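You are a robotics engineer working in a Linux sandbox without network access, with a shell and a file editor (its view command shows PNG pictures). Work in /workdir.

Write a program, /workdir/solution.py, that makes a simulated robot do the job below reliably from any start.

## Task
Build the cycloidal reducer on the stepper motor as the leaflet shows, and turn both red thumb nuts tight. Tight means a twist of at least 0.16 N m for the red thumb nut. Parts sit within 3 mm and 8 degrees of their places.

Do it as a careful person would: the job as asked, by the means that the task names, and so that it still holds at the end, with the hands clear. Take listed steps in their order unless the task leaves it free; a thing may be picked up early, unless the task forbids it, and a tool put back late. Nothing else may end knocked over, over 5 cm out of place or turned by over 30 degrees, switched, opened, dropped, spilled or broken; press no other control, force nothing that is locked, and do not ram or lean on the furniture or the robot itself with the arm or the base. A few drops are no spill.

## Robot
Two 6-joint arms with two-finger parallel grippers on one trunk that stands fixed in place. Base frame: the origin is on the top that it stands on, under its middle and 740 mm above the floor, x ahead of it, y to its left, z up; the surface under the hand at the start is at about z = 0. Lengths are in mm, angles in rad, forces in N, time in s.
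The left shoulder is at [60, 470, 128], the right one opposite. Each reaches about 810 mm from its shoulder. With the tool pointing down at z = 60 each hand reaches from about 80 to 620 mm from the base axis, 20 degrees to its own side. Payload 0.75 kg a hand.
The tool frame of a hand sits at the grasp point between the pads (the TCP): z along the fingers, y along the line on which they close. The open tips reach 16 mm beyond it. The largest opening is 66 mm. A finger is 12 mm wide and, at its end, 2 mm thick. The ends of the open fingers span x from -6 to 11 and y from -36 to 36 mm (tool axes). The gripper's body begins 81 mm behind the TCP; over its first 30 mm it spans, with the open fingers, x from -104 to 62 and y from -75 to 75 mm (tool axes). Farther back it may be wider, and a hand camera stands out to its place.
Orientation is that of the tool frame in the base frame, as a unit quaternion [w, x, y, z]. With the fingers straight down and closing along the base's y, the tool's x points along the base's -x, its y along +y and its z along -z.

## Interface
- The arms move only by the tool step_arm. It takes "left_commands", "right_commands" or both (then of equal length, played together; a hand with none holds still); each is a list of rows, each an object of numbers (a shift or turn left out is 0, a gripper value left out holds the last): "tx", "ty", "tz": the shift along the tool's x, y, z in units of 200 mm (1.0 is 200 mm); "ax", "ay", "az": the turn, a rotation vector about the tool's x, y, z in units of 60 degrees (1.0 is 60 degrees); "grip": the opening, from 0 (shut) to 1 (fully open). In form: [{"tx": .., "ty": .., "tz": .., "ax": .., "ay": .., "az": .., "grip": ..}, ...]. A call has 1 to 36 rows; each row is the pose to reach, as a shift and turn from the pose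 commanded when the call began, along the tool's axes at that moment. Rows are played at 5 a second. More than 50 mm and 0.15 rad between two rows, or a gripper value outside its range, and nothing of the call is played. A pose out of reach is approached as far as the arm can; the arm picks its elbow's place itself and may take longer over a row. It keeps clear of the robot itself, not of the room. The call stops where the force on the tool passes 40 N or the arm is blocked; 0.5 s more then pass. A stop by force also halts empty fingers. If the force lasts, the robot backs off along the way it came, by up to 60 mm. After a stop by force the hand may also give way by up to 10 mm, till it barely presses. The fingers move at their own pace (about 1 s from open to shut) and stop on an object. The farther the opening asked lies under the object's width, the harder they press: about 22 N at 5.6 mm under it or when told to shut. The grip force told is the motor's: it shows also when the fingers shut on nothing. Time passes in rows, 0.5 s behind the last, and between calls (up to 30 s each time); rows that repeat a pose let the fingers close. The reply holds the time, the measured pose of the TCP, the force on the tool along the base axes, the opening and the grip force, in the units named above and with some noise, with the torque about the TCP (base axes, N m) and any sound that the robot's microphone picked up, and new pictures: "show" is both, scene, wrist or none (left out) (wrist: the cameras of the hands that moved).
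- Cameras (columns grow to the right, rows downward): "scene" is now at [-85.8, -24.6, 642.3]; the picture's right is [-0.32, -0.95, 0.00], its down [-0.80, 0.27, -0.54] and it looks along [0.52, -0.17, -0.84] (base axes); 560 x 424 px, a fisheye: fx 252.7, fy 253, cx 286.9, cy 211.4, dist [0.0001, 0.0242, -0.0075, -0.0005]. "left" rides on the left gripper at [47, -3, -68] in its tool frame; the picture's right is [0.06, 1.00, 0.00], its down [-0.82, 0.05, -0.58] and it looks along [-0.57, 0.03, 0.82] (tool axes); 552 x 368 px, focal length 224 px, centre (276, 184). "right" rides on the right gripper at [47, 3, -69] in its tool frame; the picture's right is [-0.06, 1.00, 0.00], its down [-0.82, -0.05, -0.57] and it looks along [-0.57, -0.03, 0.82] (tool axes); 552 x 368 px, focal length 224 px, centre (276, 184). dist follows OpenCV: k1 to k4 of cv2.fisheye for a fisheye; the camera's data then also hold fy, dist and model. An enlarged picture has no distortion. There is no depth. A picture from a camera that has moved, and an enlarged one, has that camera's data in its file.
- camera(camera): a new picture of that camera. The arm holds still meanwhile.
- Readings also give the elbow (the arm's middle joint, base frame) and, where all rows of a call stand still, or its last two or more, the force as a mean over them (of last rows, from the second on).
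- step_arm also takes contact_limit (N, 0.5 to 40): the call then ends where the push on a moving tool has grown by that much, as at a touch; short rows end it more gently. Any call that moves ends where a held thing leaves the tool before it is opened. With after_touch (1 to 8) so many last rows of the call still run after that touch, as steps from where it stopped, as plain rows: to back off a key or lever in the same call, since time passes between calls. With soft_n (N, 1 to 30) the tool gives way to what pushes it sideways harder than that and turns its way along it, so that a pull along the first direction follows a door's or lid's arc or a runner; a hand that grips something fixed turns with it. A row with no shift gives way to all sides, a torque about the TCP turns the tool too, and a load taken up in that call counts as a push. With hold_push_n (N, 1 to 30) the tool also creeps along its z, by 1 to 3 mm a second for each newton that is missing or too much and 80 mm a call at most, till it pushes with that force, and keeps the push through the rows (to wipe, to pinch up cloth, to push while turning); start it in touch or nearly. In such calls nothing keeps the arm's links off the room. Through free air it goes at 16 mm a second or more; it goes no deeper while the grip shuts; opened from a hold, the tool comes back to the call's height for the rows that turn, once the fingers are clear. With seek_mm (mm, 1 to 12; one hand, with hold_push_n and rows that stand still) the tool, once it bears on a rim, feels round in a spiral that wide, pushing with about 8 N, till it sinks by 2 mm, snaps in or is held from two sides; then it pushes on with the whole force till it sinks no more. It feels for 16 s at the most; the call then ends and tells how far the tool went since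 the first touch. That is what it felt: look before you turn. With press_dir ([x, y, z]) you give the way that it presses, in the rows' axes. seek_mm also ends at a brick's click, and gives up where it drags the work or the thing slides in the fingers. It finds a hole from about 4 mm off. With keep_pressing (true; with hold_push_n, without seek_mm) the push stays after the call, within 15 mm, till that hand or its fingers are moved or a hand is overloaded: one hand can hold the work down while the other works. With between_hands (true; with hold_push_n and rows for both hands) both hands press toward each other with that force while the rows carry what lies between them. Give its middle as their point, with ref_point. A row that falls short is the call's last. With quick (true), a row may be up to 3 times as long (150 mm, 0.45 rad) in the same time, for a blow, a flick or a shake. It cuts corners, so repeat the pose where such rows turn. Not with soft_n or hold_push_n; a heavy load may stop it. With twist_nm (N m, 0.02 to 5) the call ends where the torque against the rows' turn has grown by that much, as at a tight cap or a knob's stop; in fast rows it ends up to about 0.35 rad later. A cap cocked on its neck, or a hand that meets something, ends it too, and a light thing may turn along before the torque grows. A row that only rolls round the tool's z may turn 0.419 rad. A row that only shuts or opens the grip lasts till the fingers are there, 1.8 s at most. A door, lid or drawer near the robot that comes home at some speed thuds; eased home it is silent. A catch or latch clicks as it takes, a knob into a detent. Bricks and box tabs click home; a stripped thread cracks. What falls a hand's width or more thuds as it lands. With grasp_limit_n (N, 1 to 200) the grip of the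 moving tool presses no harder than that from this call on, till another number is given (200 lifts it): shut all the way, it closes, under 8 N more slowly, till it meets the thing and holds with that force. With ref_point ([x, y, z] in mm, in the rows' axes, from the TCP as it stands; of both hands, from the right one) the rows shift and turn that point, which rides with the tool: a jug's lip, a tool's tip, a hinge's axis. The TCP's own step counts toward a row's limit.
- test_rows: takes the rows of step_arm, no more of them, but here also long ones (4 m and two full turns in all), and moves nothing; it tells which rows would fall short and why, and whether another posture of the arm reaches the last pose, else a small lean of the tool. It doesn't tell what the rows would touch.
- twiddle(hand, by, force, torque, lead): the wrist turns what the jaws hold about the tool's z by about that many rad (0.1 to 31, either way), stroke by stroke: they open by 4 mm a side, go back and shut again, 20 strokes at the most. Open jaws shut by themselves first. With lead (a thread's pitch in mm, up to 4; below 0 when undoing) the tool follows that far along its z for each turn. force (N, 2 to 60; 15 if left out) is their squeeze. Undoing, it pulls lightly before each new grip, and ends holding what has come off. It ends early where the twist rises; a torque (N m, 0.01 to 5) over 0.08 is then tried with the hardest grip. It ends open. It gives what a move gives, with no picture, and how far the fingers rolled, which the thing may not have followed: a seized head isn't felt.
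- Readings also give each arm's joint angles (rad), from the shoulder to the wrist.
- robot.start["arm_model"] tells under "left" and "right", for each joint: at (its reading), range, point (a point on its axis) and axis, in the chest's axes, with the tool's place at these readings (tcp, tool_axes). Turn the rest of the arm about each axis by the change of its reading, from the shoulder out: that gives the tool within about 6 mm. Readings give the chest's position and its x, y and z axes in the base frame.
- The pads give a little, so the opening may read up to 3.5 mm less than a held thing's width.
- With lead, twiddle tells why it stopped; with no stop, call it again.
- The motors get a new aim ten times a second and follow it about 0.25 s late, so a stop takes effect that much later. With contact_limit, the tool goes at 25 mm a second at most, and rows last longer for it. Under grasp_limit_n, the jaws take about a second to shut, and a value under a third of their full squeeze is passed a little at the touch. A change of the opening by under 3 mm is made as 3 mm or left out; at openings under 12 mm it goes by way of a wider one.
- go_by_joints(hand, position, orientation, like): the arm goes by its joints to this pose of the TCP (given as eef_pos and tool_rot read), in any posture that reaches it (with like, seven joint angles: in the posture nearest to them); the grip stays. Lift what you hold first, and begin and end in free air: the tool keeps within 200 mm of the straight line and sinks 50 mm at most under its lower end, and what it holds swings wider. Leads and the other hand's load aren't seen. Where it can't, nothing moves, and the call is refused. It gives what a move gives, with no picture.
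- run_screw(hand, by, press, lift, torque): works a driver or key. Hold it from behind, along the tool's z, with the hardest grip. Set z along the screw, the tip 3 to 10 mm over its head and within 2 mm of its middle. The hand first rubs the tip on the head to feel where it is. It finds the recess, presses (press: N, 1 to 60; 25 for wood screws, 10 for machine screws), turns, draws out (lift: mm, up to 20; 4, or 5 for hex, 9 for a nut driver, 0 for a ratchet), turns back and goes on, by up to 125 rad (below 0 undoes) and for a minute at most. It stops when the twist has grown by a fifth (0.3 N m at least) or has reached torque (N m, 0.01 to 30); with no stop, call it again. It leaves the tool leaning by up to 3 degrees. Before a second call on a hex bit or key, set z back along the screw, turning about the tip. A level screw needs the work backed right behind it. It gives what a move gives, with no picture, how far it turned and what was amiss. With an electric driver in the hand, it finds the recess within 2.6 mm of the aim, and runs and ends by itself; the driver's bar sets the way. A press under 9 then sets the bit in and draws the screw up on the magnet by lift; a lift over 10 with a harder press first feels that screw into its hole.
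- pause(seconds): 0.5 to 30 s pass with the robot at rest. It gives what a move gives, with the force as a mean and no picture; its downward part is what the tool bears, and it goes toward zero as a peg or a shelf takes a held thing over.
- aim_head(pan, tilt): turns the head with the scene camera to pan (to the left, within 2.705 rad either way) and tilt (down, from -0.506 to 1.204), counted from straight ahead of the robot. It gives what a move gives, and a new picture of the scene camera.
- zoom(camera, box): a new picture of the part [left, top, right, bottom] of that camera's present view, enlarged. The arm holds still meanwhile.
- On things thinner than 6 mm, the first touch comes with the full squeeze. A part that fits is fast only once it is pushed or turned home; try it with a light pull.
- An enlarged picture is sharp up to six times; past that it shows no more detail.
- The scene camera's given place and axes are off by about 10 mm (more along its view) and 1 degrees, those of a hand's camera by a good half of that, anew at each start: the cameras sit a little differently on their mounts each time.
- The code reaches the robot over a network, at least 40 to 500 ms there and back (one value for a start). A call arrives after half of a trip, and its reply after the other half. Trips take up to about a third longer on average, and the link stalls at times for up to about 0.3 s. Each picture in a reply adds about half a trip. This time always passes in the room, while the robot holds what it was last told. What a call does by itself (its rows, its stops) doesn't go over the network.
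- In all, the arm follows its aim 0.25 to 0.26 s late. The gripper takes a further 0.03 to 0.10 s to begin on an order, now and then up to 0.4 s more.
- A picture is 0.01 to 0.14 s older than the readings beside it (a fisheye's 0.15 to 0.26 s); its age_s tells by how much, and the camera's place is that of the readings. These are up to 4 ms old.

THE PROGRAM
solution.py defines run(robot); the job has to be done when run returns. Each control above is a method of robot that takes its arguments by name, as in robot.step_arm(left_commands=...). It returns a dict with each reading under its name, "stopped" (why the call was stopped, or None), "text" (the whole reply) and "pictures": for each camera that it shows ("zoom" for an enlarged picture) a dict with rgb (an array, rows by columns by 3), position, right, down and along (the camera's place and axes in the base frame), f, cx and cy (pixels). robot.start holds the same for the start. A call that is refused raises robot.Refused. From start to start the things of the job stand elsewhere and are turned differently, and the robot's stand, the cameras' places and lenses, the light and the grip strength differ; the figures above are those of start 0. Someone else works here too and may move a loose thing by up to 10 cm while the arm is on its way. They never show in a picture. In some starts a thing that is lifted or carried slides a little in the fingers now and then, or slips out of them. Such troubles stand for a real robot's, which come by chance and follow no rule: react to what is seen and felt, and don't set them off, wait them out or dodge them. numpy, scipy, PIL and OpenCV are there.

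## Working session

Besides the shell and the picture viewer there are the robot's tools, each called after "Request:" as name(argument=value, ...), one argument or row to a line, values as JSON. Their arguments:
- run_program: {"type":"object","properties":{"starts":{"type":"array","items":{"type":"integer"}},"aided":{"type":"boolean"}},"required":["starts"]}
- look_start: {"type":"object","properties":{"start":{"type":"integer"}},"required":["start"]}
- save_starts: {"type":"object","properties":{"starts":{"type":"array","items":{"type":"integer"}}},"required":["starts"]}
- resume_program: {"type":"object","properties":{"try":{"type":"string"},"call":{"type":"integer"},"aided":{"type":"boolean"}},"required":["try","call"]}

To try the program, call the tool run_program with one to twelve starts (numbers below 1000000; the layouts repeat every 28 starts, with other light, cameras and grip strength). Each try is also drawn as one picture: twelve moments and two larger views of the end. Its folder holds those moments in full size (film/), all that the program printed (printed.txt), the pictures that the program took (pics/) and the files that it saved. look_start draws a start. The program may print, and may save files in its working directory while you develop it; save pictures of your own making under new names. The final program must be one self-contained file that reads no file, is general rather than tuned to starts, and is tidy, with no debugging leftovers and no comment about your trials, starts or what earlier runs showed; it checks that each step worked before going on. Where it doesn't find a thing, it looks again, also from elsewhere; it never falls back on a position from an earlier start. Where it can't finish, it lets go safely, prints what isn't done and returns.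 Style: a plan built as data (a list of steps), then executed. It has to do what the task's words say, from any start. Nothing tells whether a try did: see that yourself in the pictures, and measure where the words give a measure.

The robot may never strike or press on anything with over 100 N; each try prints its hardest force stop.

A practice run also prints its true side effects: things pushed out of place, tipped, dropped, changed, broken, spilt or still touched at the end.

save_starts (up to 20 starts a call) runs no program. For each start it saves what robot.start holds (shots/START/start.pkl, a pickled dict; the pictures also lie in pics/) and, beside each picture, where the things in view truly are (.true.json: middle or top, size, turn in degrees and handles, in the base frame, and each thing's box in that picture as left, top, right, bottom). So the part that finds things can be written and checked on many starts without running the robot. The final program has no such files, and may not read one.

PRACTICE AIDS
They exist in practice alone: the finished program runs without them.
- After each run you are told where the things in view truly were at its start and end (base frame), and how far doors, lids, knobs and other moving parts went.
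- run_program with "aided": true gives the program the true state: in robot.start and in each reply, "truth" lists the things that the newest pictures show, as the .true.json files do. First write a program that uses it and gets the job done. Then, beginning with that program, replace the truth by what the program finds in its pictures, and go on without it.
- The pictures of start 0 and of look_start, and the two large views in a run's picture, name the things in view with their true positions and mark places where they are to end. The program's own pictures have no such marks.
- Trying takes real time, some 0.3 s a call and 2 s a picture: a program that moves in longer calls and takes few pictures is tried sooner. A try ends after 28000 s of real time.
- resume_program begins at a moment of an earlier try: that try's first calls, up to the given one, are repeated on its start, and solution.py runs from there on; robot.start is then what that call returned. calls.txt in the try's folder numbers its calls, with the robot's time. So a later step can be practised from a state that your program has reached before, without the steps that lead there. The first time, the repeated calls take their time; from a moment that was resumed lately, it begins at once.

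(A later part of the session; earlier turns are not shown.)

```bash
cd /workdir; sed -n 1,360p src/f_hand.py
```

```text
# ---------------------------------------------------------------- hands

FIT_FLOOR = np.diag(np.square([0.5, 0.5, 0.5, 0.003, 0.003, 0.003]))
PICK_SLACK, RELEASE_SLACK = 14.0, 8.0       # how much wider than a part the fingers open
LEVERS = np.array([500, 500, 400, 200, 200, 100])       # mm that the hand moves for a rad of each joint
PITCH, FULL_ROLL, TIGHT = 1.0, 2.75, 0.16   # of the studs; of a stroke, to either side; N m
NUT_GRASP = pose((PAD_MIDDLE, 0, TIP_REACH + 5.5), (np.pi, 0, 0))
FEELERS = ((0, 0), (1.4, 0), (2.0, 0.02), (2.0, -0.02), (2.6, 0.04), (2.6, -0.04), (3.2, 0.065), (3.2, -0.065))


def leaning(waist, yaw, lean):
    """The tool pose with the pads at this point and the fingers leaning from straight down towards yaw."""
    return downward(waist, yaw) @ pose(turn=(0, -lean, 0)) @ pose((-PAD_MIDDLE, 0, OVERLAP - TIP_REACH))


def clasp(kind, T, yaw, lean=0.0):
    """The tool pose that takes a part at pose T, with the fingertips clear of the table."""
    waist = carry(T, kind.waist)
    waist[2] = max(waist[2], OVERLAP * np.cos(lean) + 5 * abs(np.sin(lean)) + 1.5)
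    return leaning(waist, yaw, lean)


def off_table(T):
    """Whether the hand keeps off the table at tool pose T; its far parts need more room than the fingertips."""
    points = hand_points(FULL_GAP)
    return (carry(T, points)[:, 2] - 0.06 * (TIP_REACH - points[:, 2])).min() > -0.5


class Hand(Arm):
    """An arm that looks, finds its way over the bench, and handles parts."""

    def __init__(self, robot, side, bench):
        super().__init__(robot, side)
        self.bench, self.taught = bench, False
        self.rest = downward(self.shoulder * (0, 0.87, 0) + (290, 0, 270), 0)
        self.part, self.grasp = None, None          # what it holds, and that part's pose in the tool's frame

    # -- finding the way

    def reaches(self, T):
        """Whether the arm gets to pose T without reaching closely past the trunk."""
        reach = T[:3, 3] - self.shoulder
        along, aside, _ = rot(-azimuth(reach) * UP) @ -self.shoulder
        return self.posture(T)[1] < 0.1 and (abs(aside) > 150 or np.hypot(*reach[:2]) < along + 45)

    def body(self):
        if self.part is None:
            return hand_points(max(self.opening, self.gap))
        return np.vstack([hand_points(self.part.kind.width), carry(self.grasp, self.part.kind.points)])

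    def clear(self, way):
        """Whether the hand keeps its distance on a way through these postures; over the ends less has to do."""
        def probe(q):
            points = carry(self.tool(q), body)
            return points[0, :2], min(self.bench.room(points, self.part), points[:, 2].min())

        body = self.body()
        ends = [probe(self.q), probe(way[-1])]
        for a, b in zip([self.q] + way, way):
            for q in np.linspace(a, b, int(abs(b - a) @ LEVERS / 14) + 2)[1:]:
                place, room = probe(q)
                needs = [least - 1.5 + 0.15 * max(np.linalg.norm(place - end) - 10, 0) for end, least in ends]
                if room < min(14, *needs):
                    return False
        return True

    def ways(self, T):
        """Ways to pose T, the low and short ones first; the later ones roll the hand at a roomy place."""
        start = self.here()
        yield [self.posture(T)[0]]
        for place in (None, (230, 0), (230, self.shoulder[1] / 3), (280, self.shoulder[1] / 2), self.rest[:2, 3],
                      self.shoulder[:2] * (1, 0.5)):
            for height in (130, 150, 170, 195, 230, 95, 65):
                up, down = ([self.posture(raised(P, rise))[0] for rise in np.linspace(0, max(0, height - P[2, 3]), 4)]
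                            for P in (start, T))
                hubs = [np.r_[self.posture(downward((*place, height + 20), 0))[0][:5], end[-1][5]] for end in (up, down)
                        if place is not None]
                yield up[1:] + hubs + down[::-1]

    def travel(self, *poses):
        """Goes as near as it can to the first of these poses to which a way is clear; returns that pose's number."""
        self.regain_step()
        for number, T in enumerate(poses):
            way = next(filter(self.clear, self.ways(T)), None)
            if way is not None:
                self.follow(way, pace=22.0 if self.part else 35.0)
                return number
        raise Trouble("the %s hand finds no clear way" % self.side)

    def park(self):
        if np.linalg.norm(self.here()[:3, 3] - self.rest[:3, 3]) > 40:
            self.travel(self.rest)

    def settle(self, T, within=1.5):
        """Glides to pose T, again and less fussily while the joints leave the tool too far from it."""
        for slack in (1, 1, 1.2, 1.4, 1.6, 1.8, 2, 2.2, 2.4):
            self.glide(T)
            note('settle', self, slack, within, (inv(T) @ self.here())[:3, 3])
            if np.linalg.norm(self.here()[:3, 3] - T[:3, 3]) < within * slack:
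                return
        raise Trouble("the %s hand does not settle" % self.side)

    # -- looking

    def look(self):
        view = View(self.robot.camera(camera=self.side)["pictures"][self.side])
        view.pose = self.eye()
        return view

    def overlook(self, place):
        """Goes to where the camera looks down on this place, from a side picked by chance."""
        self.opening = FULL_GAP
        poses = [downward((*(place - back * way), 160), azimuth(way))
                 for back in (40, 110, 180) for way in CHANCE.permutation(ring(1, 12))]
        self.travel(*(T for T in poses if self.reaches(T) and self.bench.room(carry(T, self.body())) > 20))

    def closer(self, view, kind, T, margin=4):
        """An enlarged picture of a part at pose T; view is the hand's present picture."""
        most = np.clip(kind.shape.finest * (inv(view.pose) @ T)[2, 3] / view.f, 1, 6)
        box = view.box(kind.envelope(T, margin), 1.5, most)
        if most < 1.7 or min(box[2] - box[0], box[3] - box[1]) < 40 or box[3] - box[1] > 0.7 * view.size[1]:
            return view
        zoom = View(self.robot.zoom(camera=self.side, box=box)["pictures"]["zoom"])
        zoom.pose = view.pose @ inv(view.given) @ zoom.given
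        return zoom

    def blockers(self, view, shape, T, subject=None):
        """What may hide a shape at pose T: everything but the subject itself."""
        camera, tool = inv(view.pose), self.here()
        if self.part:
            self.part.pose = tool @ self.grasp
        gap = self.part.kind.width if self.part else self.gap
        blockers = [(hull, camera @ tool, 1.0) for hull in finger_hulls(gap)]
        blockers += [(part.kind.shape, camera @ part.pose, 1.0) for part in self.bench.parts
                     if part is not subject and np.linalg.norm(part.pose[:3, 3] - T[:3, 3]) < 110]
        return blockers + [(MOTOR, camera @ self.bench.motor, 0.5)] * (shape is not MOTOR)

    def measure(self, view, shape, T, subject=None, **search):
        """The fit of a shape near pose T."""
        return view.search(shape, inv(view.pose) @ T, self.blockers(view, shape, T, subject), **search)

    def rummage(self, view, kind, starts, subject=None):
        """The best fit of a part from any of these rough poses."""
        seen = [inv(view.pose) @ T for T in starts]
        middle = view.project(carry(seen[0], kind.middle))
        patch = max(self.bench.patches(view, kind), default=None,
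                    key=lambda pixels: (1 / (10 + np.square(pixels - middle).sum(1))).sum())
        return view.rummage(kind.shape, seen, self.blockers(view, kind.shape, starts[0], subject), patch)

    def make_out(self, view, kind, point):
        """The pose of a fallen part on the line of sight to this point, on the table or the motor, or None."""
        def on_line(T, level):
            place = view.ground(pixel, level + carry(T, kind.middle)[2])
            return pose((*place[:2], level)) @ T

        def fit_at(side, level):
            return self.rummage(zoom, side, [on_line(T, level) for T in side.attitudes()])

        def convincing(fit):
            edge_on = kind.shape.slabs and abs(unit(fit.T[:3, 3]) @ fit.T[:3, 2]) < 0.3
            return (fit.share > (0.55 if kind is FLANGES else 0.65) and fit.hits > 100 and not edge_on
                    and not self.bench.buries(carry(zoom.pose @ fit.T, kind.shape.corners)))

        pixel = view.project(carry(inv(view.pose), point))
        levels = [0] + [level for level in PLATE_HEIGHT + np.arange(2, 52, 12)
                        if np.linalg.norm((on_line(pose(), level) - self.bench.motor)[:2, 3]) < 75]
        zoom = self.closer(view, kind, on_line(pose(), levels[-1]), kind.radius)
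        fits = [max((fit_at(kind, level) for level in levels), key=Fit.worth)]
        if kind in UPTURNED:
            fits.append(fit_at(UPTURNED[kind], 0))
            fits[1].T = fits[1].T @ UPTURNED[kind].flip
        note('madeouts', self, fits, zoom, kind.shape)
        fit = max(filter(convincing, fits), key=lambda fit: fit.share, default=None)
        return None if fit is None else zoom.pose @ fit.T

    def seek(self, kind):
        """Adds the unknown parts of this kind that the hand's picture shows, as they lie."""
        bench, view = self.bench, self.look()
        points = [place + kind.middle for place in bench.spot(view, kind)]
        if kind is COVERS:
            points = [carry(bench.find_cover(view)[1], kind.middle), carry(bench.motor, (0, 0, STUD_TOP))]
        for point in points:
            T = self.make_out(view, kind, point) if kind in bench.missing() else None
            if T is not None and all(np.linalg.norm(part.middle() - carry(T, kind.middle)) > kind.radius
                                     for part in bench.parts if part.kind is kind):
                upright = slant(T) * kind.radius < 3 and T[2, 3] < 12
                bench.parts.append(Part(kind, standing(T)) if upright else Part(kind, T, DOUBTFUL))
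                note('found', self, kind.name, carry(T, kind.middle), 'slant %.0f' % np.degrees(slant(T)))
                note('world')

    def sight_fingers(self):
        """Learns from the fingertips how the camera sits on the hand; tells whether it made them out."""
        fit = self.look().search(fingertips(self.gap), inv(self.mount()), far=(22, 22, 26),
                                 spread=(9, 9, 9, 0.012, 0.012, 0.012), tries=6)
        note('fingers', self, fit)
        return fit.share > 0.8 and self.learn(lambda errors: vector(inv(fit.T) @ inv(self.mount(errors))),
                                              4 * fit.covariance + FIT_FLOOR / 4)

    def sight_motor(self, view, far=6.0):
        """Learns from the motor where the hand truly is, and returns the motor's pose as seen from there."""
        motor = self.bench.motor
        fit = self.measure(view, MOTOR, motor, far=(far, far, 0.7 * far), tries=3 if far < 20 else 5,
                           spread=(far, far, far, far / 400, far / 400, far / 400))
        note('motor', self, fit, view, MOTOR, motor)
        if fit.share < 0.5 or fit.hits < 40 or not self.learn(
                lambda errors: vector(inv(fit.T) @ inv(self.tool(self.q, errors) @ self.mount(errors)) @ motor),
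                6 * fit.covariance + FIT_FLOOR):
            raise Trouble("the %s hand cannot make out the motor" % self.side)
        view.pose = self.eye()
        return view.pose @ fit.T

    def sight_part(self, part, far, turn_known=True):
        """Measures a part that stands on the table, which also tells how high the hand is."""
        kind, view = part.kind, self.look()
        turns = (0,) if turn_known or not kind.period else np.arange(0, kind.period, 0.08)
        for zoomed in (False, True):
            view = self.closer(view, kind, part.pose) if zoomed else view
            fit = self.measure(view, kind.shape, part.pose, part, far=(2, 2, 3) if zoomed else (far, far, 3),
                               turns=turns, spread=(5, 5, 3, 0.005, 0.005, 0.05))
            note('part', self, fit, view, kind.shape, part.pose)
            if fit.share < 0.5:
                self.bench.forget(part)
                raise Trouble("the %s is not where it was" % kind.name)
            if zoomed:
                in_camera = inv(self.eye()) @ view.pose
                self.learn(lambda errors: (self.tool(self.q, errors) @ self.mount(errors) @ in_camera @ fit.T)[2, 3:],
                           np.eye(1) * (4 * fit.covariance[2, 2] + 1.5 ** 2))
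                view.pose = self.eye() @ in_camera
            level = 0.7 * (view.pose @ fit.T)[2, 3] if zoomed else 0
            middle = view.ground(view.project(carry(fit.T, kind.middle)), level + kind.height / 2)
            part.pose = pose(middle - kind.middle, (0, 0, heading(view.pose @ fit.T)))

    def sight_fallen(self, part):
        """Measures a part that may lie anyhow."""
        view = self.closer(self.look(), part.kind, part.pose, 10)
        turns = [pose(part.middle(), turn) @ pose(-part.middle())
                 for turn in np.vstack([0 * UP, np.eye(3), -np.eye(3)]) * 0.1]
        fit = self.rummage(view, part.kind, [turn @ part.pose for turn in turns], part)
        note('fallen', self, fit, view, part.kind.shape, part.pose)
        if fit.share < 0.55:
            raise Trouble("the %s does not lie as it seemed to" % part.kind.name)
        part.pose = view.pose @ fit.T

    def side_views(self, part):
        """The poses from which the camera looks at a part from the side, each with the room round its line of sight."""
        for yaw in np.arange(16) * TURN / 16:
            T = downward(part.pose[:3, 3] + 10 * UP, yaw) @ pose(turn=(0, -0.6, 0)) @ pose((0, 0, -115))
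            sight = np.linspace(part.middle(), carry(T, self.mount()[:3, 3]), 10)
            if self.reaches(T) and self.bench.room(carry(T, hand_points(FULL_GAP))) > 16:
                yield min(self.bench.room(sight, part), 25), T

    def sight_pins(self, part):
        """Looks under the flange's plate, to tell how its pins stand."""
        views = [(2 * abs(self.posture(T)[0] - self.q).sum() - room, T) for room, T in self.side_views(part)]
        self.opening = FULL_GAP
        self.travel(*(T for _, T in sorted(views, key=lambda view: view[0])))
        self.sight_part(part, 14.0, turn_known=False)

    def holds(self):
        return self.part is not None and self.opening == 0 and self.gap > 0.75 * self.part.kind.width

    def sight_load(self, view):
        """Measures how the part lies in the fingers, between which it may have slid or swivelled."""
        kind = self.part.kind
        if not self.holds():
            raise Trouble("the %s is not in the %s hand" % (kind.name, self.side))
        spread = (2, 2, 2, 0.03, 0.03, 1e-4 if kind is FLANGES else 0.03)
        held = self.here() @ self.grasp
        zoom = self.closer(view, kind, held)
        fit = self.measure(zoom, kind.shape, held, self.part, far=(4, 4, 4), spread=spread)
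        note('load', self, fit, zoom, kind.shape, held)
        if fit.share < 0.65:
            tips = pose((PAD_MIDDLE, 0, TIP_REACH))
            swivels = [self.here() @ tips @ pose(turn=(0, angle, 0)) @ inv(tips) @ self.grasp
                       for angle in span(0.72, 0.12)]
            held = view.pose @ max((self.measure(view, kind.shape, T, self.part, far=(8, 8, 10), spread=spread, tries=2)
                                    for T in swivels), key=Fit.worth).T
            zoom = self.closer(view, kind, held)
            fit = self.measure(zoom, kind.shape, held, self.part, far=(2, 2, 3), spread=spread)
            note('load', self, fit, zoom, kind.shape, held)
        if fit.share < 0.5:
            raise Trouble("the %s cannot be made out in the %s hand" % (kind.name, self.side))
        self.grasp = inv(self.here()) @ zoom.pose @ fit.T

    # -- handling

    def pick(self, part, yaw, lean):
        """Takes a part and lifts it; a lobed one is tried from three sides if the fingers miss its hub's flats."""
        def sight(far, turn_known):
            return self.sight_part(part, far, turn_known) if loose else self.sight_fallen(part)

        kind, loose = part.kind, part.stage == LOOSE
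        self.opening = min(kind.width + PICK_SLACK, FULL_GAP)
        above = kind.height - kind.hold
        self.travel(backed(clasp(kind, part.pose, yaw, lean), above + 28))
        sight(14.0, kind is FLANGES)
        self.settle(backed(clasp(kind, part.pose, kind.square(part.pose, yaw), lean), above + 6), 2.5)
        sight(4.0, True)
        yaw = kind.square(part.pose, yaw)
        for turn in (0, TURN / 24, -TURN / 24) if loose and kind in (DISCS, FLANGES) and not lean else (0,):
            T = clasp(kind, part.pose, yaw + turn, lean)
            if turn:
                if self.gap < 0.935 * kind.width:
                    break
                self.grip(kind.width + RELEASE_SLACK)
            self.settle(T)
            self.grip(0)
            grasp = inv(self.here()) @ part.pose
            grasp[1, 3] -= carry(grasp, kind.waist)[1]
            note('grasp', self, grasp[:3, 3])
        self.part, self.grasp = part, grasp
        self.glide(raised(self.here(), 42 if part.pose[2, 3] > PLATE_HEIGHT - 10 else 20))
        self.sight_load(self.look())

    def release(self, slack=RELEASE_SLACK):
        """Opens the fingers and lifts them off the part."""
        part, kind = self.part, self.part.kind
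        part.pose = self.here() @ self.grasp
        self.part = None
        self.grip(kind.width + slack)
        self.glide(raised(self.here(), kind.height - kind.hold + 16), learn=False)

    def set_down(self, poses):
        """Leaves the held part on the table in the first of these poses to which a way is clear."""
        part = self.part
        T = poses[self.travel(*(raised(T, 15) @ inv(self.grasp) for T in poses))]
        sure = False
        with suppress(Trouble):
            self.sight_load(self.look())
            sure = slant(T) < 0.05
        self.settle(raised(T, 4) @ inv(self.grasp), 2.5)
        self.glide(raised(T, -2) @ inv(self.grasp), learn=False)
        note('down', self, self.foot(T), slant(T))
        self.release(PICK_SLACK)
        part.pose, part.stage = standing(part.pose), part.stage if sure else DOUBTFUL

    def tip_over(self, options):
        """Holds the part at the first of these tool poses with a clear way, lets go, and withdraws to its partner."""
        T, away = options[self.travel(*(raised(T, 15) for T, _ in options))]
        self.settle(T, 2.5)
        note('tipped', self, self.foot(np.eye(4)), slant(self.here() @ self.grasp), self.q)
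        self.grip(self.part.kind.width + PICK_SLACK)
        self.part.pose, self.part = standing(backed(T, 35)), None
        self.glide(away, learn=False)
        self.glide(raised(away, 60))

    def push(self, T, shift):
        """Lowers the shut fingers to tool pose T, moves them along the table by this shift, and lifts them."""
        self.grip(0)
        self.travel(raised(T, 50))
        self.glide(T)
        self.glide(pose(shift) @ T, learn=False)
        self.glide(pose(0.8 * shift + 50 * UP) @ T, learn=False)

    def foot(self, frame):
        """Where the held part's foot is in this frame."""
        return (inv(frame) @ self.here() @ self.grasp)[:3, 3]
```

```bash
cd /workdir; cp -r src dev/src_049; ls runs | tail -8; cat dev/x10.py; for f in runs/049_start*; do echo == $f; grep -n -E "TROUBLE|relay|tipped|found|nudge|flip|FLIP" $f/log.txt | cut -c1-200 | head -50; done
```

```text
047_start127
047_start25
047_start53
048_start53
049_start1
049_start11
049_start5
049_start9
# practice: flip cover and disc on purpose, then let the program right them
TODO=[COVERS,DISCS,COVERS,DISCS]; PH=['flip']
def _left(job,step): return TODO
def _act(job,step):
    kind=TODO[0]; b=job.bench
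    job.muster(kind)
    fallen,parts=b.having(kind,DOUBTFUL),b.having(kind,LOOSE)
    if fallen: return job.retrieve(fallen[0],[])
    if not parts: raise Trouble('none seen')
    part=parts[0]
    if PH[0]=='right': say('RIGHTED',kind.name); TODO.pop(0); PH[0]='flip'; return
    tk=lambda p:[(m,h,y) for h in job.hands for m,y in job.grips(h,p,TAKE_LEAN)]
    o=tk(part)
    if not o:
        if not job.shift(part,tk): TODO.pop(0)
        return
    _,hand,yaw=max(o,key=lambda o:o[0]); say('FLIPPING',kind.name)
    job.pick(hand,part,yaw,TAKE_LEAN); part.stage=DOUBTFUL
    hand.tip_over([o[1:] for o in sorted(job.tippings(hand),key=lambda o:-o[0])[:8]]); PH[0]='right'; say('FLIPPED')
PLAN[2:]=[Step('flip',_act,_left)]
== runs/049_start1
14:[29] FLIPPING cover
26:[44] r tipped [  87.44 -239.14   52.78] 1.9434803434312866 [ 0.78  0.44  2.2   0.77  1.61 -2.8 ] F [-3.  -2.3  3. ] gap 34.6
27:[47] FLIPPED
31:[50] r found cover [  44.16 -241.32   10.52] slant 180 F [4.2 3.  0.4] gap 65.5
33:[50] r relay cover [  44.2  -241.33] 1.7436 -0.3 [192. -24.] 0.0 F [4.2 3.  0.4] gap 65.5
52:[73] r found cover [191.7  -24.56   8.97] slant 180 F [ -4.7 -10.4  -3.7] gap 66.0
54:[73] r relay cover [191.71 -24.5 ] 2.6202 0.0 [ 144. -132.] 0.0 F [ -4.7 -10.4  -3.7] gap 66.0
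72:[98] r found cover [ 144.71 -134.71   10.3 ] slant 180 F [-3.  -5.7 -2.4] gap 65.8
74:[98] r relay turn over [ 144.7  -134.71] 0.2665 -0.65 (0, 0) F [-3.  -5.7 -2.4] gap 65.8
83:[112] r tipped [ 166.96 -287.27   67.93] 1.9409968034902474 [ 1.87  0.36  2.29 -0.81  1.57  2.77] F [-1.3 -0.1  4. ] gap 33.3
87:[120] r found cover [ 180.4  -303.53   10.92] slant 180 F [-1.2 -6.3 -2.2] gap 66.0
89:[120] r relay turn over [ 180.44 -303.52] 0.0299 -0.65 (0, 0) F [-1.2 -6.3 -2.2] gap 66.0
97:[133] r tipped [ 166.68 -286.79   68.93] 1.9448510212230934 [ 1.87  0.36  2.29 -0.81  1.57  2.76] F [ 0.  -6.7  4.3] gap 33.3
101:[140] r found cover [ 171.09 -282.7    10.64] slant 180 F [-0.3  0.2 -3.2] gap 66.0
103:[140] r relay turn over [ 171.09 -282.68] 0.6637 -0.65 (0, 0) F [-0.3  0.2 -3.2] gap 66.0
105:[144] TROUBLE the cover does not lie as it seemed to
111:[153] r found cover [ 171.98 -284.28   11.72] slant 179 F [0.  0.3 2.6] gap 66.0
113:[153] r relay turn over [ 172.06 -284.37] 0.6617 -0.65 (0, 0) F [0.  0.3 2.6] gap 66.0
115:[156] TROUBLE the cover does not lie as it seemed to
121:[165] r found cover [ 171.93 -282.7    11.07] slant 179 F [1.1 0.2 2.8] gap 66.0
123:[165] r relay turn over [ 172.01 -282.76] 0.6653 -0.65 (0, 0) F [1.1 0.2 2.8] gap 66.0
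125:[169] TROUBLE the cover does not lie as it seemed to
131:[178] r found cover [ 171.87 -283.11   10.67] slant 179 F [1.4 0.3 2.1] gap 66.0
133:[178] r relay turn over [ 171.93 -283.19] 0.6649 -0.65 (0, 0) F [1.4 0.3 2.1] gap 66.0
135:[182] TROUBLE the cover does not lie as it seemed to
141:[190] r found cover [ 171.49 -280.17   11.81] slant 179 F [ 1.  -1.4  1.4] gap 66.0
143:[190] r relay turn over [ 171.53 -280.05] 0.6685 -0.65 (0, 0) F [ 1.  -1.4  1.4] gap 66.0
145:[193] TROUBLE the cover does not lie as it seemed to
151:[202] r found cover [ 172.56 -284.37   12.25] slant 179 F [ 0.9 -0.3  3.1] gap 66.0
153:[202] r relay turn over [ 172.67 -284.46] 0.6616 -0.65 (0, 0) F [ 0.9 -0.3  3.1] gap 66.0
166:[215] TROUBLE the right arm was stopped on its way
172:[225] r found cover [ 168.84 -285.53   10.41] slant 179 F [ 1.5 -0.5  3.9] gap 66.0
174:[225] r relay turn over [ 168.92 -285.59] 0.6682 -0.65 (0, 0) F [ 1.5 -0.5  3.9] gap 66.0
192:[244] TROUBLE the cover cannot be made out in the right hand
== runs/049_start11
14:[29] FLIPPING cover
24:[44] r tipped [ 150.11 -173.47   61.76] 1.9529374016971064 [ 0.64  0.49  2.06  1.    1.63 -2.68] F [ 1.4 -0.6  4.6] gap 34.4
25:[47] FLIPPED
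29:[50] r found cover [ 108.   -178.36    7.32] slant 180 F [ 0.   1.  -3.1] gap 66.1
31:[50] r relay turn over [ 108.03 -178.37] 0.9319 -0.65 (0, 0) F [ 0.   1.  -3.1] gap 66.1
39:[64] r tipped [ 159.01 -146.39   68.15] 1.9634860175077236 [ 0.64  0.47  2.06  1.    1.64 -2.66] F [-1.2 -1.3  4.3] gap 33.5
43:[70] r found cover [ 208.72 -157.85    7.41] slant 1 F [5.5 5.9 1.7] gap 66.1
47:[70] FLIPPING lobed disc
58:[86] l tipped [124.1   -0.03  55.25] 1.9391899779213408 [-1.04  0.39  2.31 -2.11  1.05  2.78] F [-0.7 -0.1  4.1] gap 24.7
59:[89] FLIPPED
73:[129] TROUBLE none seen
91:[177] TROUBLE none seen
105:[223] TROUBLE none seen
119:[268] TROUBLE none seen
131:[312] TROUBLE none seen
147:[362] TROUBLE none seen
163:[412] TROUBLE none seen
== runs/049_start5
14:[29] FLIPPING cover
28:[46] r tipped [187.46 221.78  51.21] 1.9455768978664514 [ 1.19  0.9   1.23  1.77  0.77 -2.1 ] F [ 0.2  0.1 -4.5] gap 34.6
29:[49] FLIPPED
33:[54] l found cover [184.97 246.67   6.4 ] slant 177 F [-2.9  5.4 -1.9] gap 65.9
35:[54] l nudge cover [184.97 246.67   6.4 ] [256.93 241.53  20.73] [-0.15  0.26 -0.96] [-94.   0.   0.] F [-2.9  5.4 -1.9] gap 65.9
39:[62] l found cover [110.28 237.82  10.37] slant 179 F [-0.2  0.5 -4.3] gap 65.9
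41:[62] l nudge cover [110.28 237.82  10.37] [ 46.54 258.29  20.73] [ 0.    0.3  -0.96] [ 86.84 -35.97   0.  ] F [-0.2  0.5 -4.3] gap 65.9
45:[70] l found cover [185.81 206.13   4.43] slant 179 F [-1.9  0.2 -4.8] gap 65.9
47:[70] l relay turn over [185.76 206.04] -2.3342 -0.65 (0, 0) F [-1.9  0.2 -4.8] gap 65.9
59:[82] TROUBLE the left arm was stopped on its way
65:[92] l found cover [186.97 207.32   4.23] slant 179 F [0.4 0.  2.3] gap 65.9
67:[92] l relay turn over [186.92 207.26] -2.3392 -0.65 (0, 0) F [0.4 0.  2.3] gap 65.9
84:[114] l tipped [166.9   73.88  67.77] 1.9485289011768245 [-0.78  0.56  1.88 -1.13  1.62  2.48] F [ 5.8 -4.4 -5.4] gap 33.3
88:[120] l found cover [150.34  63.47   7.12] slant 177 F [ 1.5 -2.3 -1.1] gap 65.9
90:[120] l relay turn over [149.86  63.41] 2.7456 -0.65 (0, 0) F [ 1.5 -2.3 -1.1] gap 65.9
105:[137] TROUBLE the left arm was stopped on its way
111:[148] l found cover [169.83  36.66   3.68] slant 179 F [-2.9 10.4 -2.1] gap 65.9
113:[148] l relay cover [169.75  36.67] -0.3817 0.0 [180.  48.] 0.0 F [-2.9 10.4 -2.1] gap 65.9
129:[166] TROUBLE the left arm was stopped on its way
139:[179] l found cover [186.64   0.44   4.27] slant 180 F [-2.4 11.3 -3. ] gap 65.9
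141:[179] r relay cover [186.65   0.38] -0.4321 0.0 [192.  48.] 0.0 F [5.9 0.9 4.2] gap 51.5
155:[205] l found cover [191.08  41.98   4.5 ] slant 179 F [-2.5 10.4 -3.1] gap 65.9
157:[205] l relay turn over [191.19  41.9 ] -0.0104 -0.65 (0, 0) F [-2.5 10.4 -3.1] gap 65.9
172:[219] TROUBLE the left arm was stopped on its way
182:[237] r found cover [185.66  49.69  -2.03] slant 2 F [ -7.  -10.8  -2.9] gap 65.9
186:[237] FLIPPING lobed disc
197:[253] r tipped [ 376.61 -192.05   53.69] 1.9545898097335201 [ 0.18  0.58  1.9   1.24  1.49 -2.5 ] F [-6.  -1.5  2.7] gap 24.6
198:[256] FLIPPED
202:[259] r found lobed disc [ 347.16 -163.42   12.32] slant 7 F [6.6 3.1 0.5] gap 65.6
204:[259] r relay lobed disc [ 347.21 -162.13] 1.5913 0.0 [ 132. -132.] 0 F [6.6 3.1 0.5] gap 65.6
218:[283] r found lobed disc [ 136.16 -140.52    7.93] slant 0 F [ 1.   1.9 -2.9] gap 65.9
222:[283] FLIPPING cover
223:[285] TROUBLE the left arm was stopped on its way
227:[291] FLIPPING cover
228:[292] TROUBLE the left arm was stopped on its way
232:[298] FLIPPING cover
233:[299] TROUBLE the left arm was stopped on its way
237:[305] FLIPPING cover
238:[306] TROUBLE the left arm was stopped on its way
242:[312] FLIPPING cover
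243:[313] TROUBLE the left arm was stopped on its way
247:[319] FLIPPING cover
264:[335] TROUBLE the right arm was stopped on its way
268:[341] FLIPPING cover
271:[344] TROUBLE the cover is not where it was
== runs/049_start9
14:[29] FLIPPING cover
24:[43] r tipped [ 303.82 -123.52   52.69] 1.9395400850842817 [ 0.45  0.66  1.72  1.13  1.61 -2.44] F [-6.8 -3.   2.2] gap 34.5
25:[46] FLIPPED
49:[69] r found cover [285.06 -99.04  -6.26] slant 22 F [ -8.7 -11.5  -3.6] gap 65.5
51:[69] r relay cover [282.13 -98.32] -0.2385 -0.44999999999999996 [ 276. -132.] 0 F [ -8.7 -11.5  -3.6] gap 65.5
53:[72] TROUBLE the cover does not lie as it seemed to
59:[80] r found cover [ 293.34 -104.06    1.49] slant 179 F [-3.7 -7.7 -3.1] gap 65.5
61:[80] r relay turn over [ 293.44 -103.98] -2.3863 -0.65 (0, 0) F [-3.7 -7.7 -3.1] gap 65.5
74:[95] TROUBLE the right hand does not settle
80:[104] r found cover [295.46 -99.23   2.04] slant 174 F [-5.7 -7.3 -2.7] gap 65.5
82:[104] r relay turn over [294.87 -98.6 ] -2.3971 -0.65 (0, 0) F [-5.7 -7.3 -2.7] gap 65.5
97:[122] TROUBLE the cover is not in the right hand
111:[140] r found cover [313.46 -51.13   7.5 ] slant 180 F [4.2 6.5 0. ] gap 66.1
113:[140] r nudge cover [313.46 -51.13   7.5 ] [246.82 -55.21  21.32] [-0.28  0.49 -0.83] [94.  0.  0.] F [4.2 6.5 0. ] gap 66.1
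116:[144] TROUBLE the right arm was stopped on its way
126:[155] l found cover [328.51 -47.06  -2.64] slant 14 F [-8.2 13.6 -4.4] gap 66.1
128:[155] r relay cover [330.42 -47.41] 2.5497 0.15 [ 276. -132.] 0 F [3.7 2.  2.8] gap 8.1
130:[159] TROUBLE the cover does not lie as it seemed to
136:[166] r found cover [327.01 -45.72   6.64] slant 15 F [ -7.5 -13.3  -4.3] gap 65.5
138:[166] r relay cover [328.71 -46.93] 2.5261 0.3 [ 276. -132.] 0 F [ -7.5 -13.3  -4.3] gap 65.5
140:[170] TROUBLE the cover does not lie as it seemed to
146:[177] r found cover [326.19 -47.19   7.25] slant 178 F [ -7.1 -12.5  -3.7] gap 65.5
148:[177] r nudge cover [326.19 -47.19   7.25] [354.95  12.48  21.32] [-0.28  0.49 -0.83] [-35.97 -86.84   0.  ] F [ -7.1 -12.5  -3.7] gap 65.5
152:[186] r found cover [ 288.44 -130.67    1.48] slant 173 F [ 1.1  1.8 -2.7] gap 66.1
154:[186] r relay turn over [ 287.48 -130.6 ] -2.5516 -0.65 (0, 0) F [ 1.1  1.8 -2.7] gap 66.1
168:[201] TROUBLE the right hand does not settle
174:[211] r found cover [ 292.61 -128.87    2.87] slant 174 F [-6.1 -7.5 -2.6] gap 66.1
176:[211] r relay turn over [ 291.73 -128.73] -2.5594 -0.65 (0, 0) F [-6.1 -7.5 -2.6] gap 66.1
192:[227] TROUBLE the right arm was stopped on its way
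198:[237] r found cover [ 320.79 -108.94    1.89] slant 179 F [-5.6 -7.9 -1.7] gap 66.1
200:[237] r relay turn over [ 320.94 -108.88] -2.5393 -0.65 (0, 0) F [-5.6 -7.9 -1.7] gap 66.1
209:[247] TROUBLE the right arm was stopped on its way
215:[257] r found cover [348.27 -67.66   6.56] slant 14 F [-6.6 -8.7 -1.6] gap 66.1
217:[257] r relay cover [347.96 -65.73] 1.7943 0.15 [ 276. -132.] 0 F [-6.6 -8.7 -1.6] gap 66.1
219:[260] TROUBLE the cover does not lie as it seemed to
225:[268] r found cover [346.36 -67.08   3.13] slant 13 F [ -7.6 -10.3  -2.8] gap 66.1
227:[268] r relay cover [345.37 -65.61] -0.5138 -0.15 [ 276. -132.] 0 F [ -7.6 -10.3  -2.8] gap 66.1
229:[272] TROUBLE the cover does not lie as it seemed to
235:[280] r found cover [347.34 -68.56   4.01] slant 176 F [ -7.7 -10.7  -4. ] gap 66.1
237:[280] r nudge cover [347.34 -68.56   4.01] [353.28   0.44  20.73] [-0.3   0.   -0.96] [ -0. -94.   0.] F [ -7.7 -10.7  -4. ] gap 66.1
241:[288] r found cover [ 348.74 -150.04    3.87] slant 178 F [7.6 8.9 1.2] gap 65.8
243:[288] r relay turn over [ 348.69 -150.29] -2.4927 -0.65 (0, 0) F [7.6 8.9 1.2] gap 65.8
256:[302] TROUBLE the right arm was stopped on its way
262:[311] l found cover [ 363.65 -126.03    8.83] slant 180 F [-5.2  9.7 -2.5] gap 66.1
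264:[311] r relay turn over [ 363.61 -126.01] -2.4452 -0.65 (0, 0) F [-0.7  0.9 -5.7] gap 52.8
265:[313] TROUBLE the right arm was stopped on its way
279:[330] r found cover [ 366.95 -126.28    3.49] slant 180 F [ -8.7 -13.8  -2.8] gap 65.8
281:[330] r relay turn over [ 366.99 -126.26] -2.4431 -0.65 (0, 0) F [ -8.7 -13.8  -2.8] gap 65.8
282:[332] TROUBLE the right arm was stopped on its way
288:[342] r found cover [ 365.97 -125.89    7.43] slant 179 F [-7.5 -9.9 -2. ] gap 65.8
```

```bash
cd /workdir; sed -n 1,70p src/e_bench.py; sed -n 105,180p src/b_shapes.py
```

```text
# ---------------------------------------------------------------- the bench

class Kind:
    """One sort of part.

    hues: its colour; width and hold: how wide it is where the fingers take it, and how high over its
    foot their tips are then; period: the turn that maps it onto itself (0 if it is round);
    tumble: how far it is looked for tipped over; bulk: upright cylinders (x, y, radius, top z) that enclose it.
    """

    def __init__(self, name, shape, count, hues, width, hold, period, tumble, bulk):
        self.name, self.shape, self.count, self.hues = name, shape, count, hues
        self.width, self.hold, self.period, self.tumble, self.bulk = width, hold, period, tumble, np.array(bulk, float)
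        self.radius, self.height = self.bulk[0, 2], self.bulk[:, 3].max()
        self.middle, self.waist = np.array([0, 0, self.height / 2]), np.array([0, 0, hold + OVERLAP])
        self.points = np.vstack([np.c_[ring(r, int(r) + 4) + (x, y), np.zeros(int(r) + 4)] for x, y, r, _ in bulk])

    def square(self, T, yaw):
        """The yaw nearest to this one at which the fingers close across the axis, on two of the hub's eight flats."""
        if np.sin(slant(T)) > 0.25:
            return yaw + wrap(azimuth(T[:, 2]) - yaw, np.pi)
        if not self.period:
            return yaw
        step = TURN / np.lcm(8, round(TURN / self.period))
        return yaw + wrap(heading(T) + step / 2 - yaw, step)

    def envelope(self, T, margin):
        """Points round the part at pose T, this far from it."""
        rim = ring(self.radius + margin, 12)
        return carry(T, np.vstack([np.c_[rim, np.full(len(rim), z)] for z in (-margin / 2, self.height + margin / 2)]))

    def resting(self, T):
        """Pose T, raised or lowered till the part touches the height zero."""
        return raised(T, -carry(T, self.shape.corners)[:, 2].min())

    def attitudes(self):
        """The ways in which a fallen part may rest with its middle over the origin."""
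        return [self.resting(pose(turn=(*axis, 0)) @ spin(turn) @ pose(-self.middle))
                for tilt in np.arange(0, self.tumble + 0.01, TURN / 24)
                for axis in ring(tilt, 1 + int(47 * np.sin(tilt)))
                for turn in np.arange(0, self.period + 0.01, 0.27)]


class Upturned(Kind):
    """A flat sort of part as it lies upside down.  The fingers close along its x axis turned by across, and aside."""

    def __init__(self, kind, shape, width, hold, across, aside):
        super().__init__(kind.name, shape, 0, kind.hues, width, hold, kind.period, 0, kind.bulk)
        self.across, self.waist[0], self.bulk[:, 3] = across, aside, self.height
        self.flip = pose(2 * self.middle, (np.pi, 0, 0))

    def square(self, T, yaw):
        return yaw + wrap(heading(T) + self.across + TURN / 4 - yaw, self.period)


ROLLERS = Kind("roller", ROLLER, 7, (30, 48), 13, 6.0, 0, 1.65, [(0, 0, 6.5, 16)])
DISCS = Kind("lobed disc", DISC, 1, (10, 29), 26, 12.5, TURN / 6, 0.8, [(0, 0, 34, 10), (0, 0, 13, 20)])
FLANGES = Kind("output flange", FLANGE, 1, (205, 235), 24, 33.0, TURN / 6, 2.3, [(0, 0, 27, 22), (0, 0, 12, 47)])
COVERS = Kind("cover", COVER, 1, None, 38, 7.0, TURN / 2, 0.7,
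              [(0, 0, 47, 4), (0, 0, 19, 16), (0, 50, 17, 4), (0, -50, 17, 4)])
NUTS = Kind("red thumb nut", NUT, 2, (-15, 9), 22, 4.5, 0, np.pi, [(0, 0, 11, 13)])
KINDS = (ROLLERS, DISCS, FLANGES, COVERS, NUTS)
UPTURNED = {DISCS: Upturned(DISCS, DISC_BACK, 58, 10.0, TURN / 12, 0),      # taken between the lobes
            COVERS: Upturned(COVERS, COVER_BACK, 39, 12.0, 0, 27.5)}        # taken by the bore and the rim

MOTOR_BASE = np.array([45, 55, 9])      # half its depth, half its width, and its height
MOTOR_BULK = np.array([(0, 0, 49, 0), (0, 50, 18, 0), (0, -50, 18, 0)]
                      + [(x, y, radius, top) for x, y, _, top, radius, _ in MOTOR.rods])
    return np.c_[edge.real, edge.imag]


# The motor's frame has its origin on the shaft, in the plate's top face, and its x axis through pin 0.
PLATE_HEIGHT = 60.0
PIN_CIRCLE, CAM_OFFSET = 38.0, 3.0
PINS = ring(PIN_CIRCLE, 7)
POSTS = np.array([[0.0, 56.0], [0.0, -56.0]])
HOLES = ring(21.0, 6)
PIN_TOP, CAM_TOP, SHAFT_TOP, POST_TOP, STUD_TOP = 17.9, 19.0, 33.9, 25.9, 37.9

MOTOR = Shape(
    rods=[rod for x, y in PINS for rod in ((x, y, 0, 16.2, 3, 3), (x, y, 16.2, PIN_TOP, 3, 2.06))]
    + [rod for x, y in POSTS for rod in ((x, y, 0, POST_TOP, 6, 6), (x, y, POST_TOP, 36, 2.92, 2.92),
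                                         (x, y, 36, STUD_TOP, 2.92, 1.94))]
    + [(CAM_OFFSET, 0, 0, 17.55, 8, 8), (CAM_OFFSET, 0, 17.55, CAM_TOP, 8, 7.27),
       (0, 0, CAM_TOP, 32, 4, 4), (0, 0, 32, SHAFT_TOP, 4, 3.05)],
    rims=[rim for x, y in PINS for rim in ((x, y, 0, 3), (x, y, PIN_TOP, 2.06))]
    + [rim for x, y in POSTS for rim in ((x, y, 0, 6), (x, y, POST_TOP, 6), (x, y, STUD_TOP, 1.94))]
    + [(CAM_OFFSET, 0, 0, 8), (CAM_OFFSET, 0, CAM_TOP, 7.27), (0, 0, SHAFT_TOP, 3.05)],
    slabs=[(eared_outline(48.74), -5.58, -0.65)], outline_only=True)
ROLLER = Shape(rods=[(0, 0, 0.3, 15.7, 6.45, 6.45)], pitch=0.5,
               rims=[(0, 0, z, r) for z in (0.3, 15.7) for r in (6.45, 3.6)])
NUT = Shape(rods=[(0, 0, 0, 4, 7.85, 10), (0, 0, 4, 13, 10.75, 10.75)], pitch=0.6, finest=3.0,
            rims=[(0, 0, 0, 3.3), (0, 0, 0, 7.85), (0, 0, 4, 10.75), (0, 0, 13, 10.75), (0, 0, 13, 3.3)])
DISC = Shape(rods=[(0, 0, 9.8, 20, 13, 13)], slabs=[(lobed_outline(), 0, 9.8)],
             rims=[(0, 0, 20, 13), (0, 0, 20, 8.64)] + [(x, y, 9.8, 6.93) for x, y in HOLES])
FLANGE = Shape(rods=[(0, 0, 17, 22, 27, 27), (0, 0, 22, 47, 12, 12)] + [(x, y, 0, 17, 3.2, 3.2) for x, y in HOLES],
               rims=[(0, 0, 17, 27), (0, 0, 22, 27), (0, 0, 22, 12), (0, 0, 47, 12), (0, 0, 47, 4.73), (0, 0, 17, 4.73)]
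               + [(x, y, 0, 3.2) for x, y in HOLES], pitch=1.0)
COVER = Shape(rods=[(0, 0, 4, 15.75, 18.7, 18.7)], slabs=[(eared_outline(47), 0, 4)], clear=True, pitch=1.0,
              rims=[(0, 0, 4, 18.7), (0, 0, 15.75, 18.7), (0, 0, 15.75, 12.7)] + [(x, y, 4, 3.8) for x, y in POSTS])
DISC_BACK = Shape(slabs=[(lobed_outline(), 10.2, 20)],
                  rims=[(0, 0, 0, 13), (0, 0, 20, 8.64)] + [(x, y, 20, 6.93) for x, y in HOLES])
COVER_BACK = Shape(slabs=[(eared_outline(47), 11.75, 15.75)], clear=True, pitch=1.0,
                   rims=[(0, 0, 0, 12.7), (0, 0, 15.75, 12.7)] + [(x, y, 15.75, 3.8) for x, y in POSTS])

# The leaflet's frame has its origin in the middle of its lower edge; z runs up the sheet, which leans back.
SHEET_LEAN, SHEET_HALF, SHEET_TOP = 0.5, 210.0, 300.0
SHEET = Shape(lines=[((0, -SHEET_HALF, z), (0, SHEET_HALF, z)) for z in (0, 10, 141)]
              + [((0, y, 10), (0, y, 271)) for y in (-SHEET_HALF, -200, -100, 0, 100, 200, SHEET_HALF)], pitch=6)

# The tool's frame has its z axis along the fingers; their tips are TIP_REACH beyond its origin.
TIP_REACH, TIP_MIDDLE = 16.0, 3.3
PAD_MIDDLE, OVERLAP = 2.5, 4.0      # where the pads hold a part: along the tool's x, and behind their tips


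def fingertips(gap):
    """The edges of the fingertips that stand out in the hand's picture, in the tool's frame."""
    outer, near, far = np.array([[4.81, 2.64, 0], [4.81, -0.1, 0], [-4.81, -0.1, 0]]) + (TIP_MIDDLE, gap / 2, TIP_REACH)
    lines = np.array([(outer, outer + (6.15, 13.14, -30)), (near, far), (far, far + (-10.59, 3.03, -30))])
    return Shape(lines=np.vstack([lines, lines * (1, -1, 1)]), pitch=1.0)


def finger_corners(gap, heights):
    """Points round one finger at these heights above its tip."""
    h, along, across = grid(heights, np.linspace(0, 1, 5), (0, 1)).T
    back = np.interp(h, (0, 70, 86), (-4.8, -31, -31))
    front = np.interp(h, (0, 48, 60, 86), (4.8, 14.7, 25, 25))
    inner, outer = np.interp(h, (0, 30, 86), (0, 3, 3)), np.interp(h, (0, 48, 86), (2.6, 23.6, 24.5))
    return np.c_[TIP_MIDDLE + back + (front - back) * along, gap / 2 + inner + (outer - inner) * across, TIP_REACH - h]


def finger_hulls(gap):
    pieces = [finger_corners(gap, heights) for heights in ((0, 30, 48), (48, 60, 70, 76))]
    return [Hull(corners * (1, side, 1)) for corners in pieces for side in (1, -1)]


@lru_cache
def hand_points(gap):
    """Points on the fingers, their rail, the cameras and the wrist."""
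    finger = finger_corners(gap, np.r_[0:40:4, 40:86:9])
    boxes = [grid(np.linspace(*xs, nx), np.linspace(-y, y, ny), TIP_REACH - np.array(heights))
             for xs, nx, y, ny, heights in (((-36, 35), 6, 79, 12, (84, 122)), ((35, 68), 3, 14, 3, (80, 112)),
                                            ((-116, -36), 7, 26, 4, (105, 158)), ((-42, 42), 3, 42, 3, (170, 235)))]
    return np.vstack([finger, finger * (1, -1, 1), *boxes])
```

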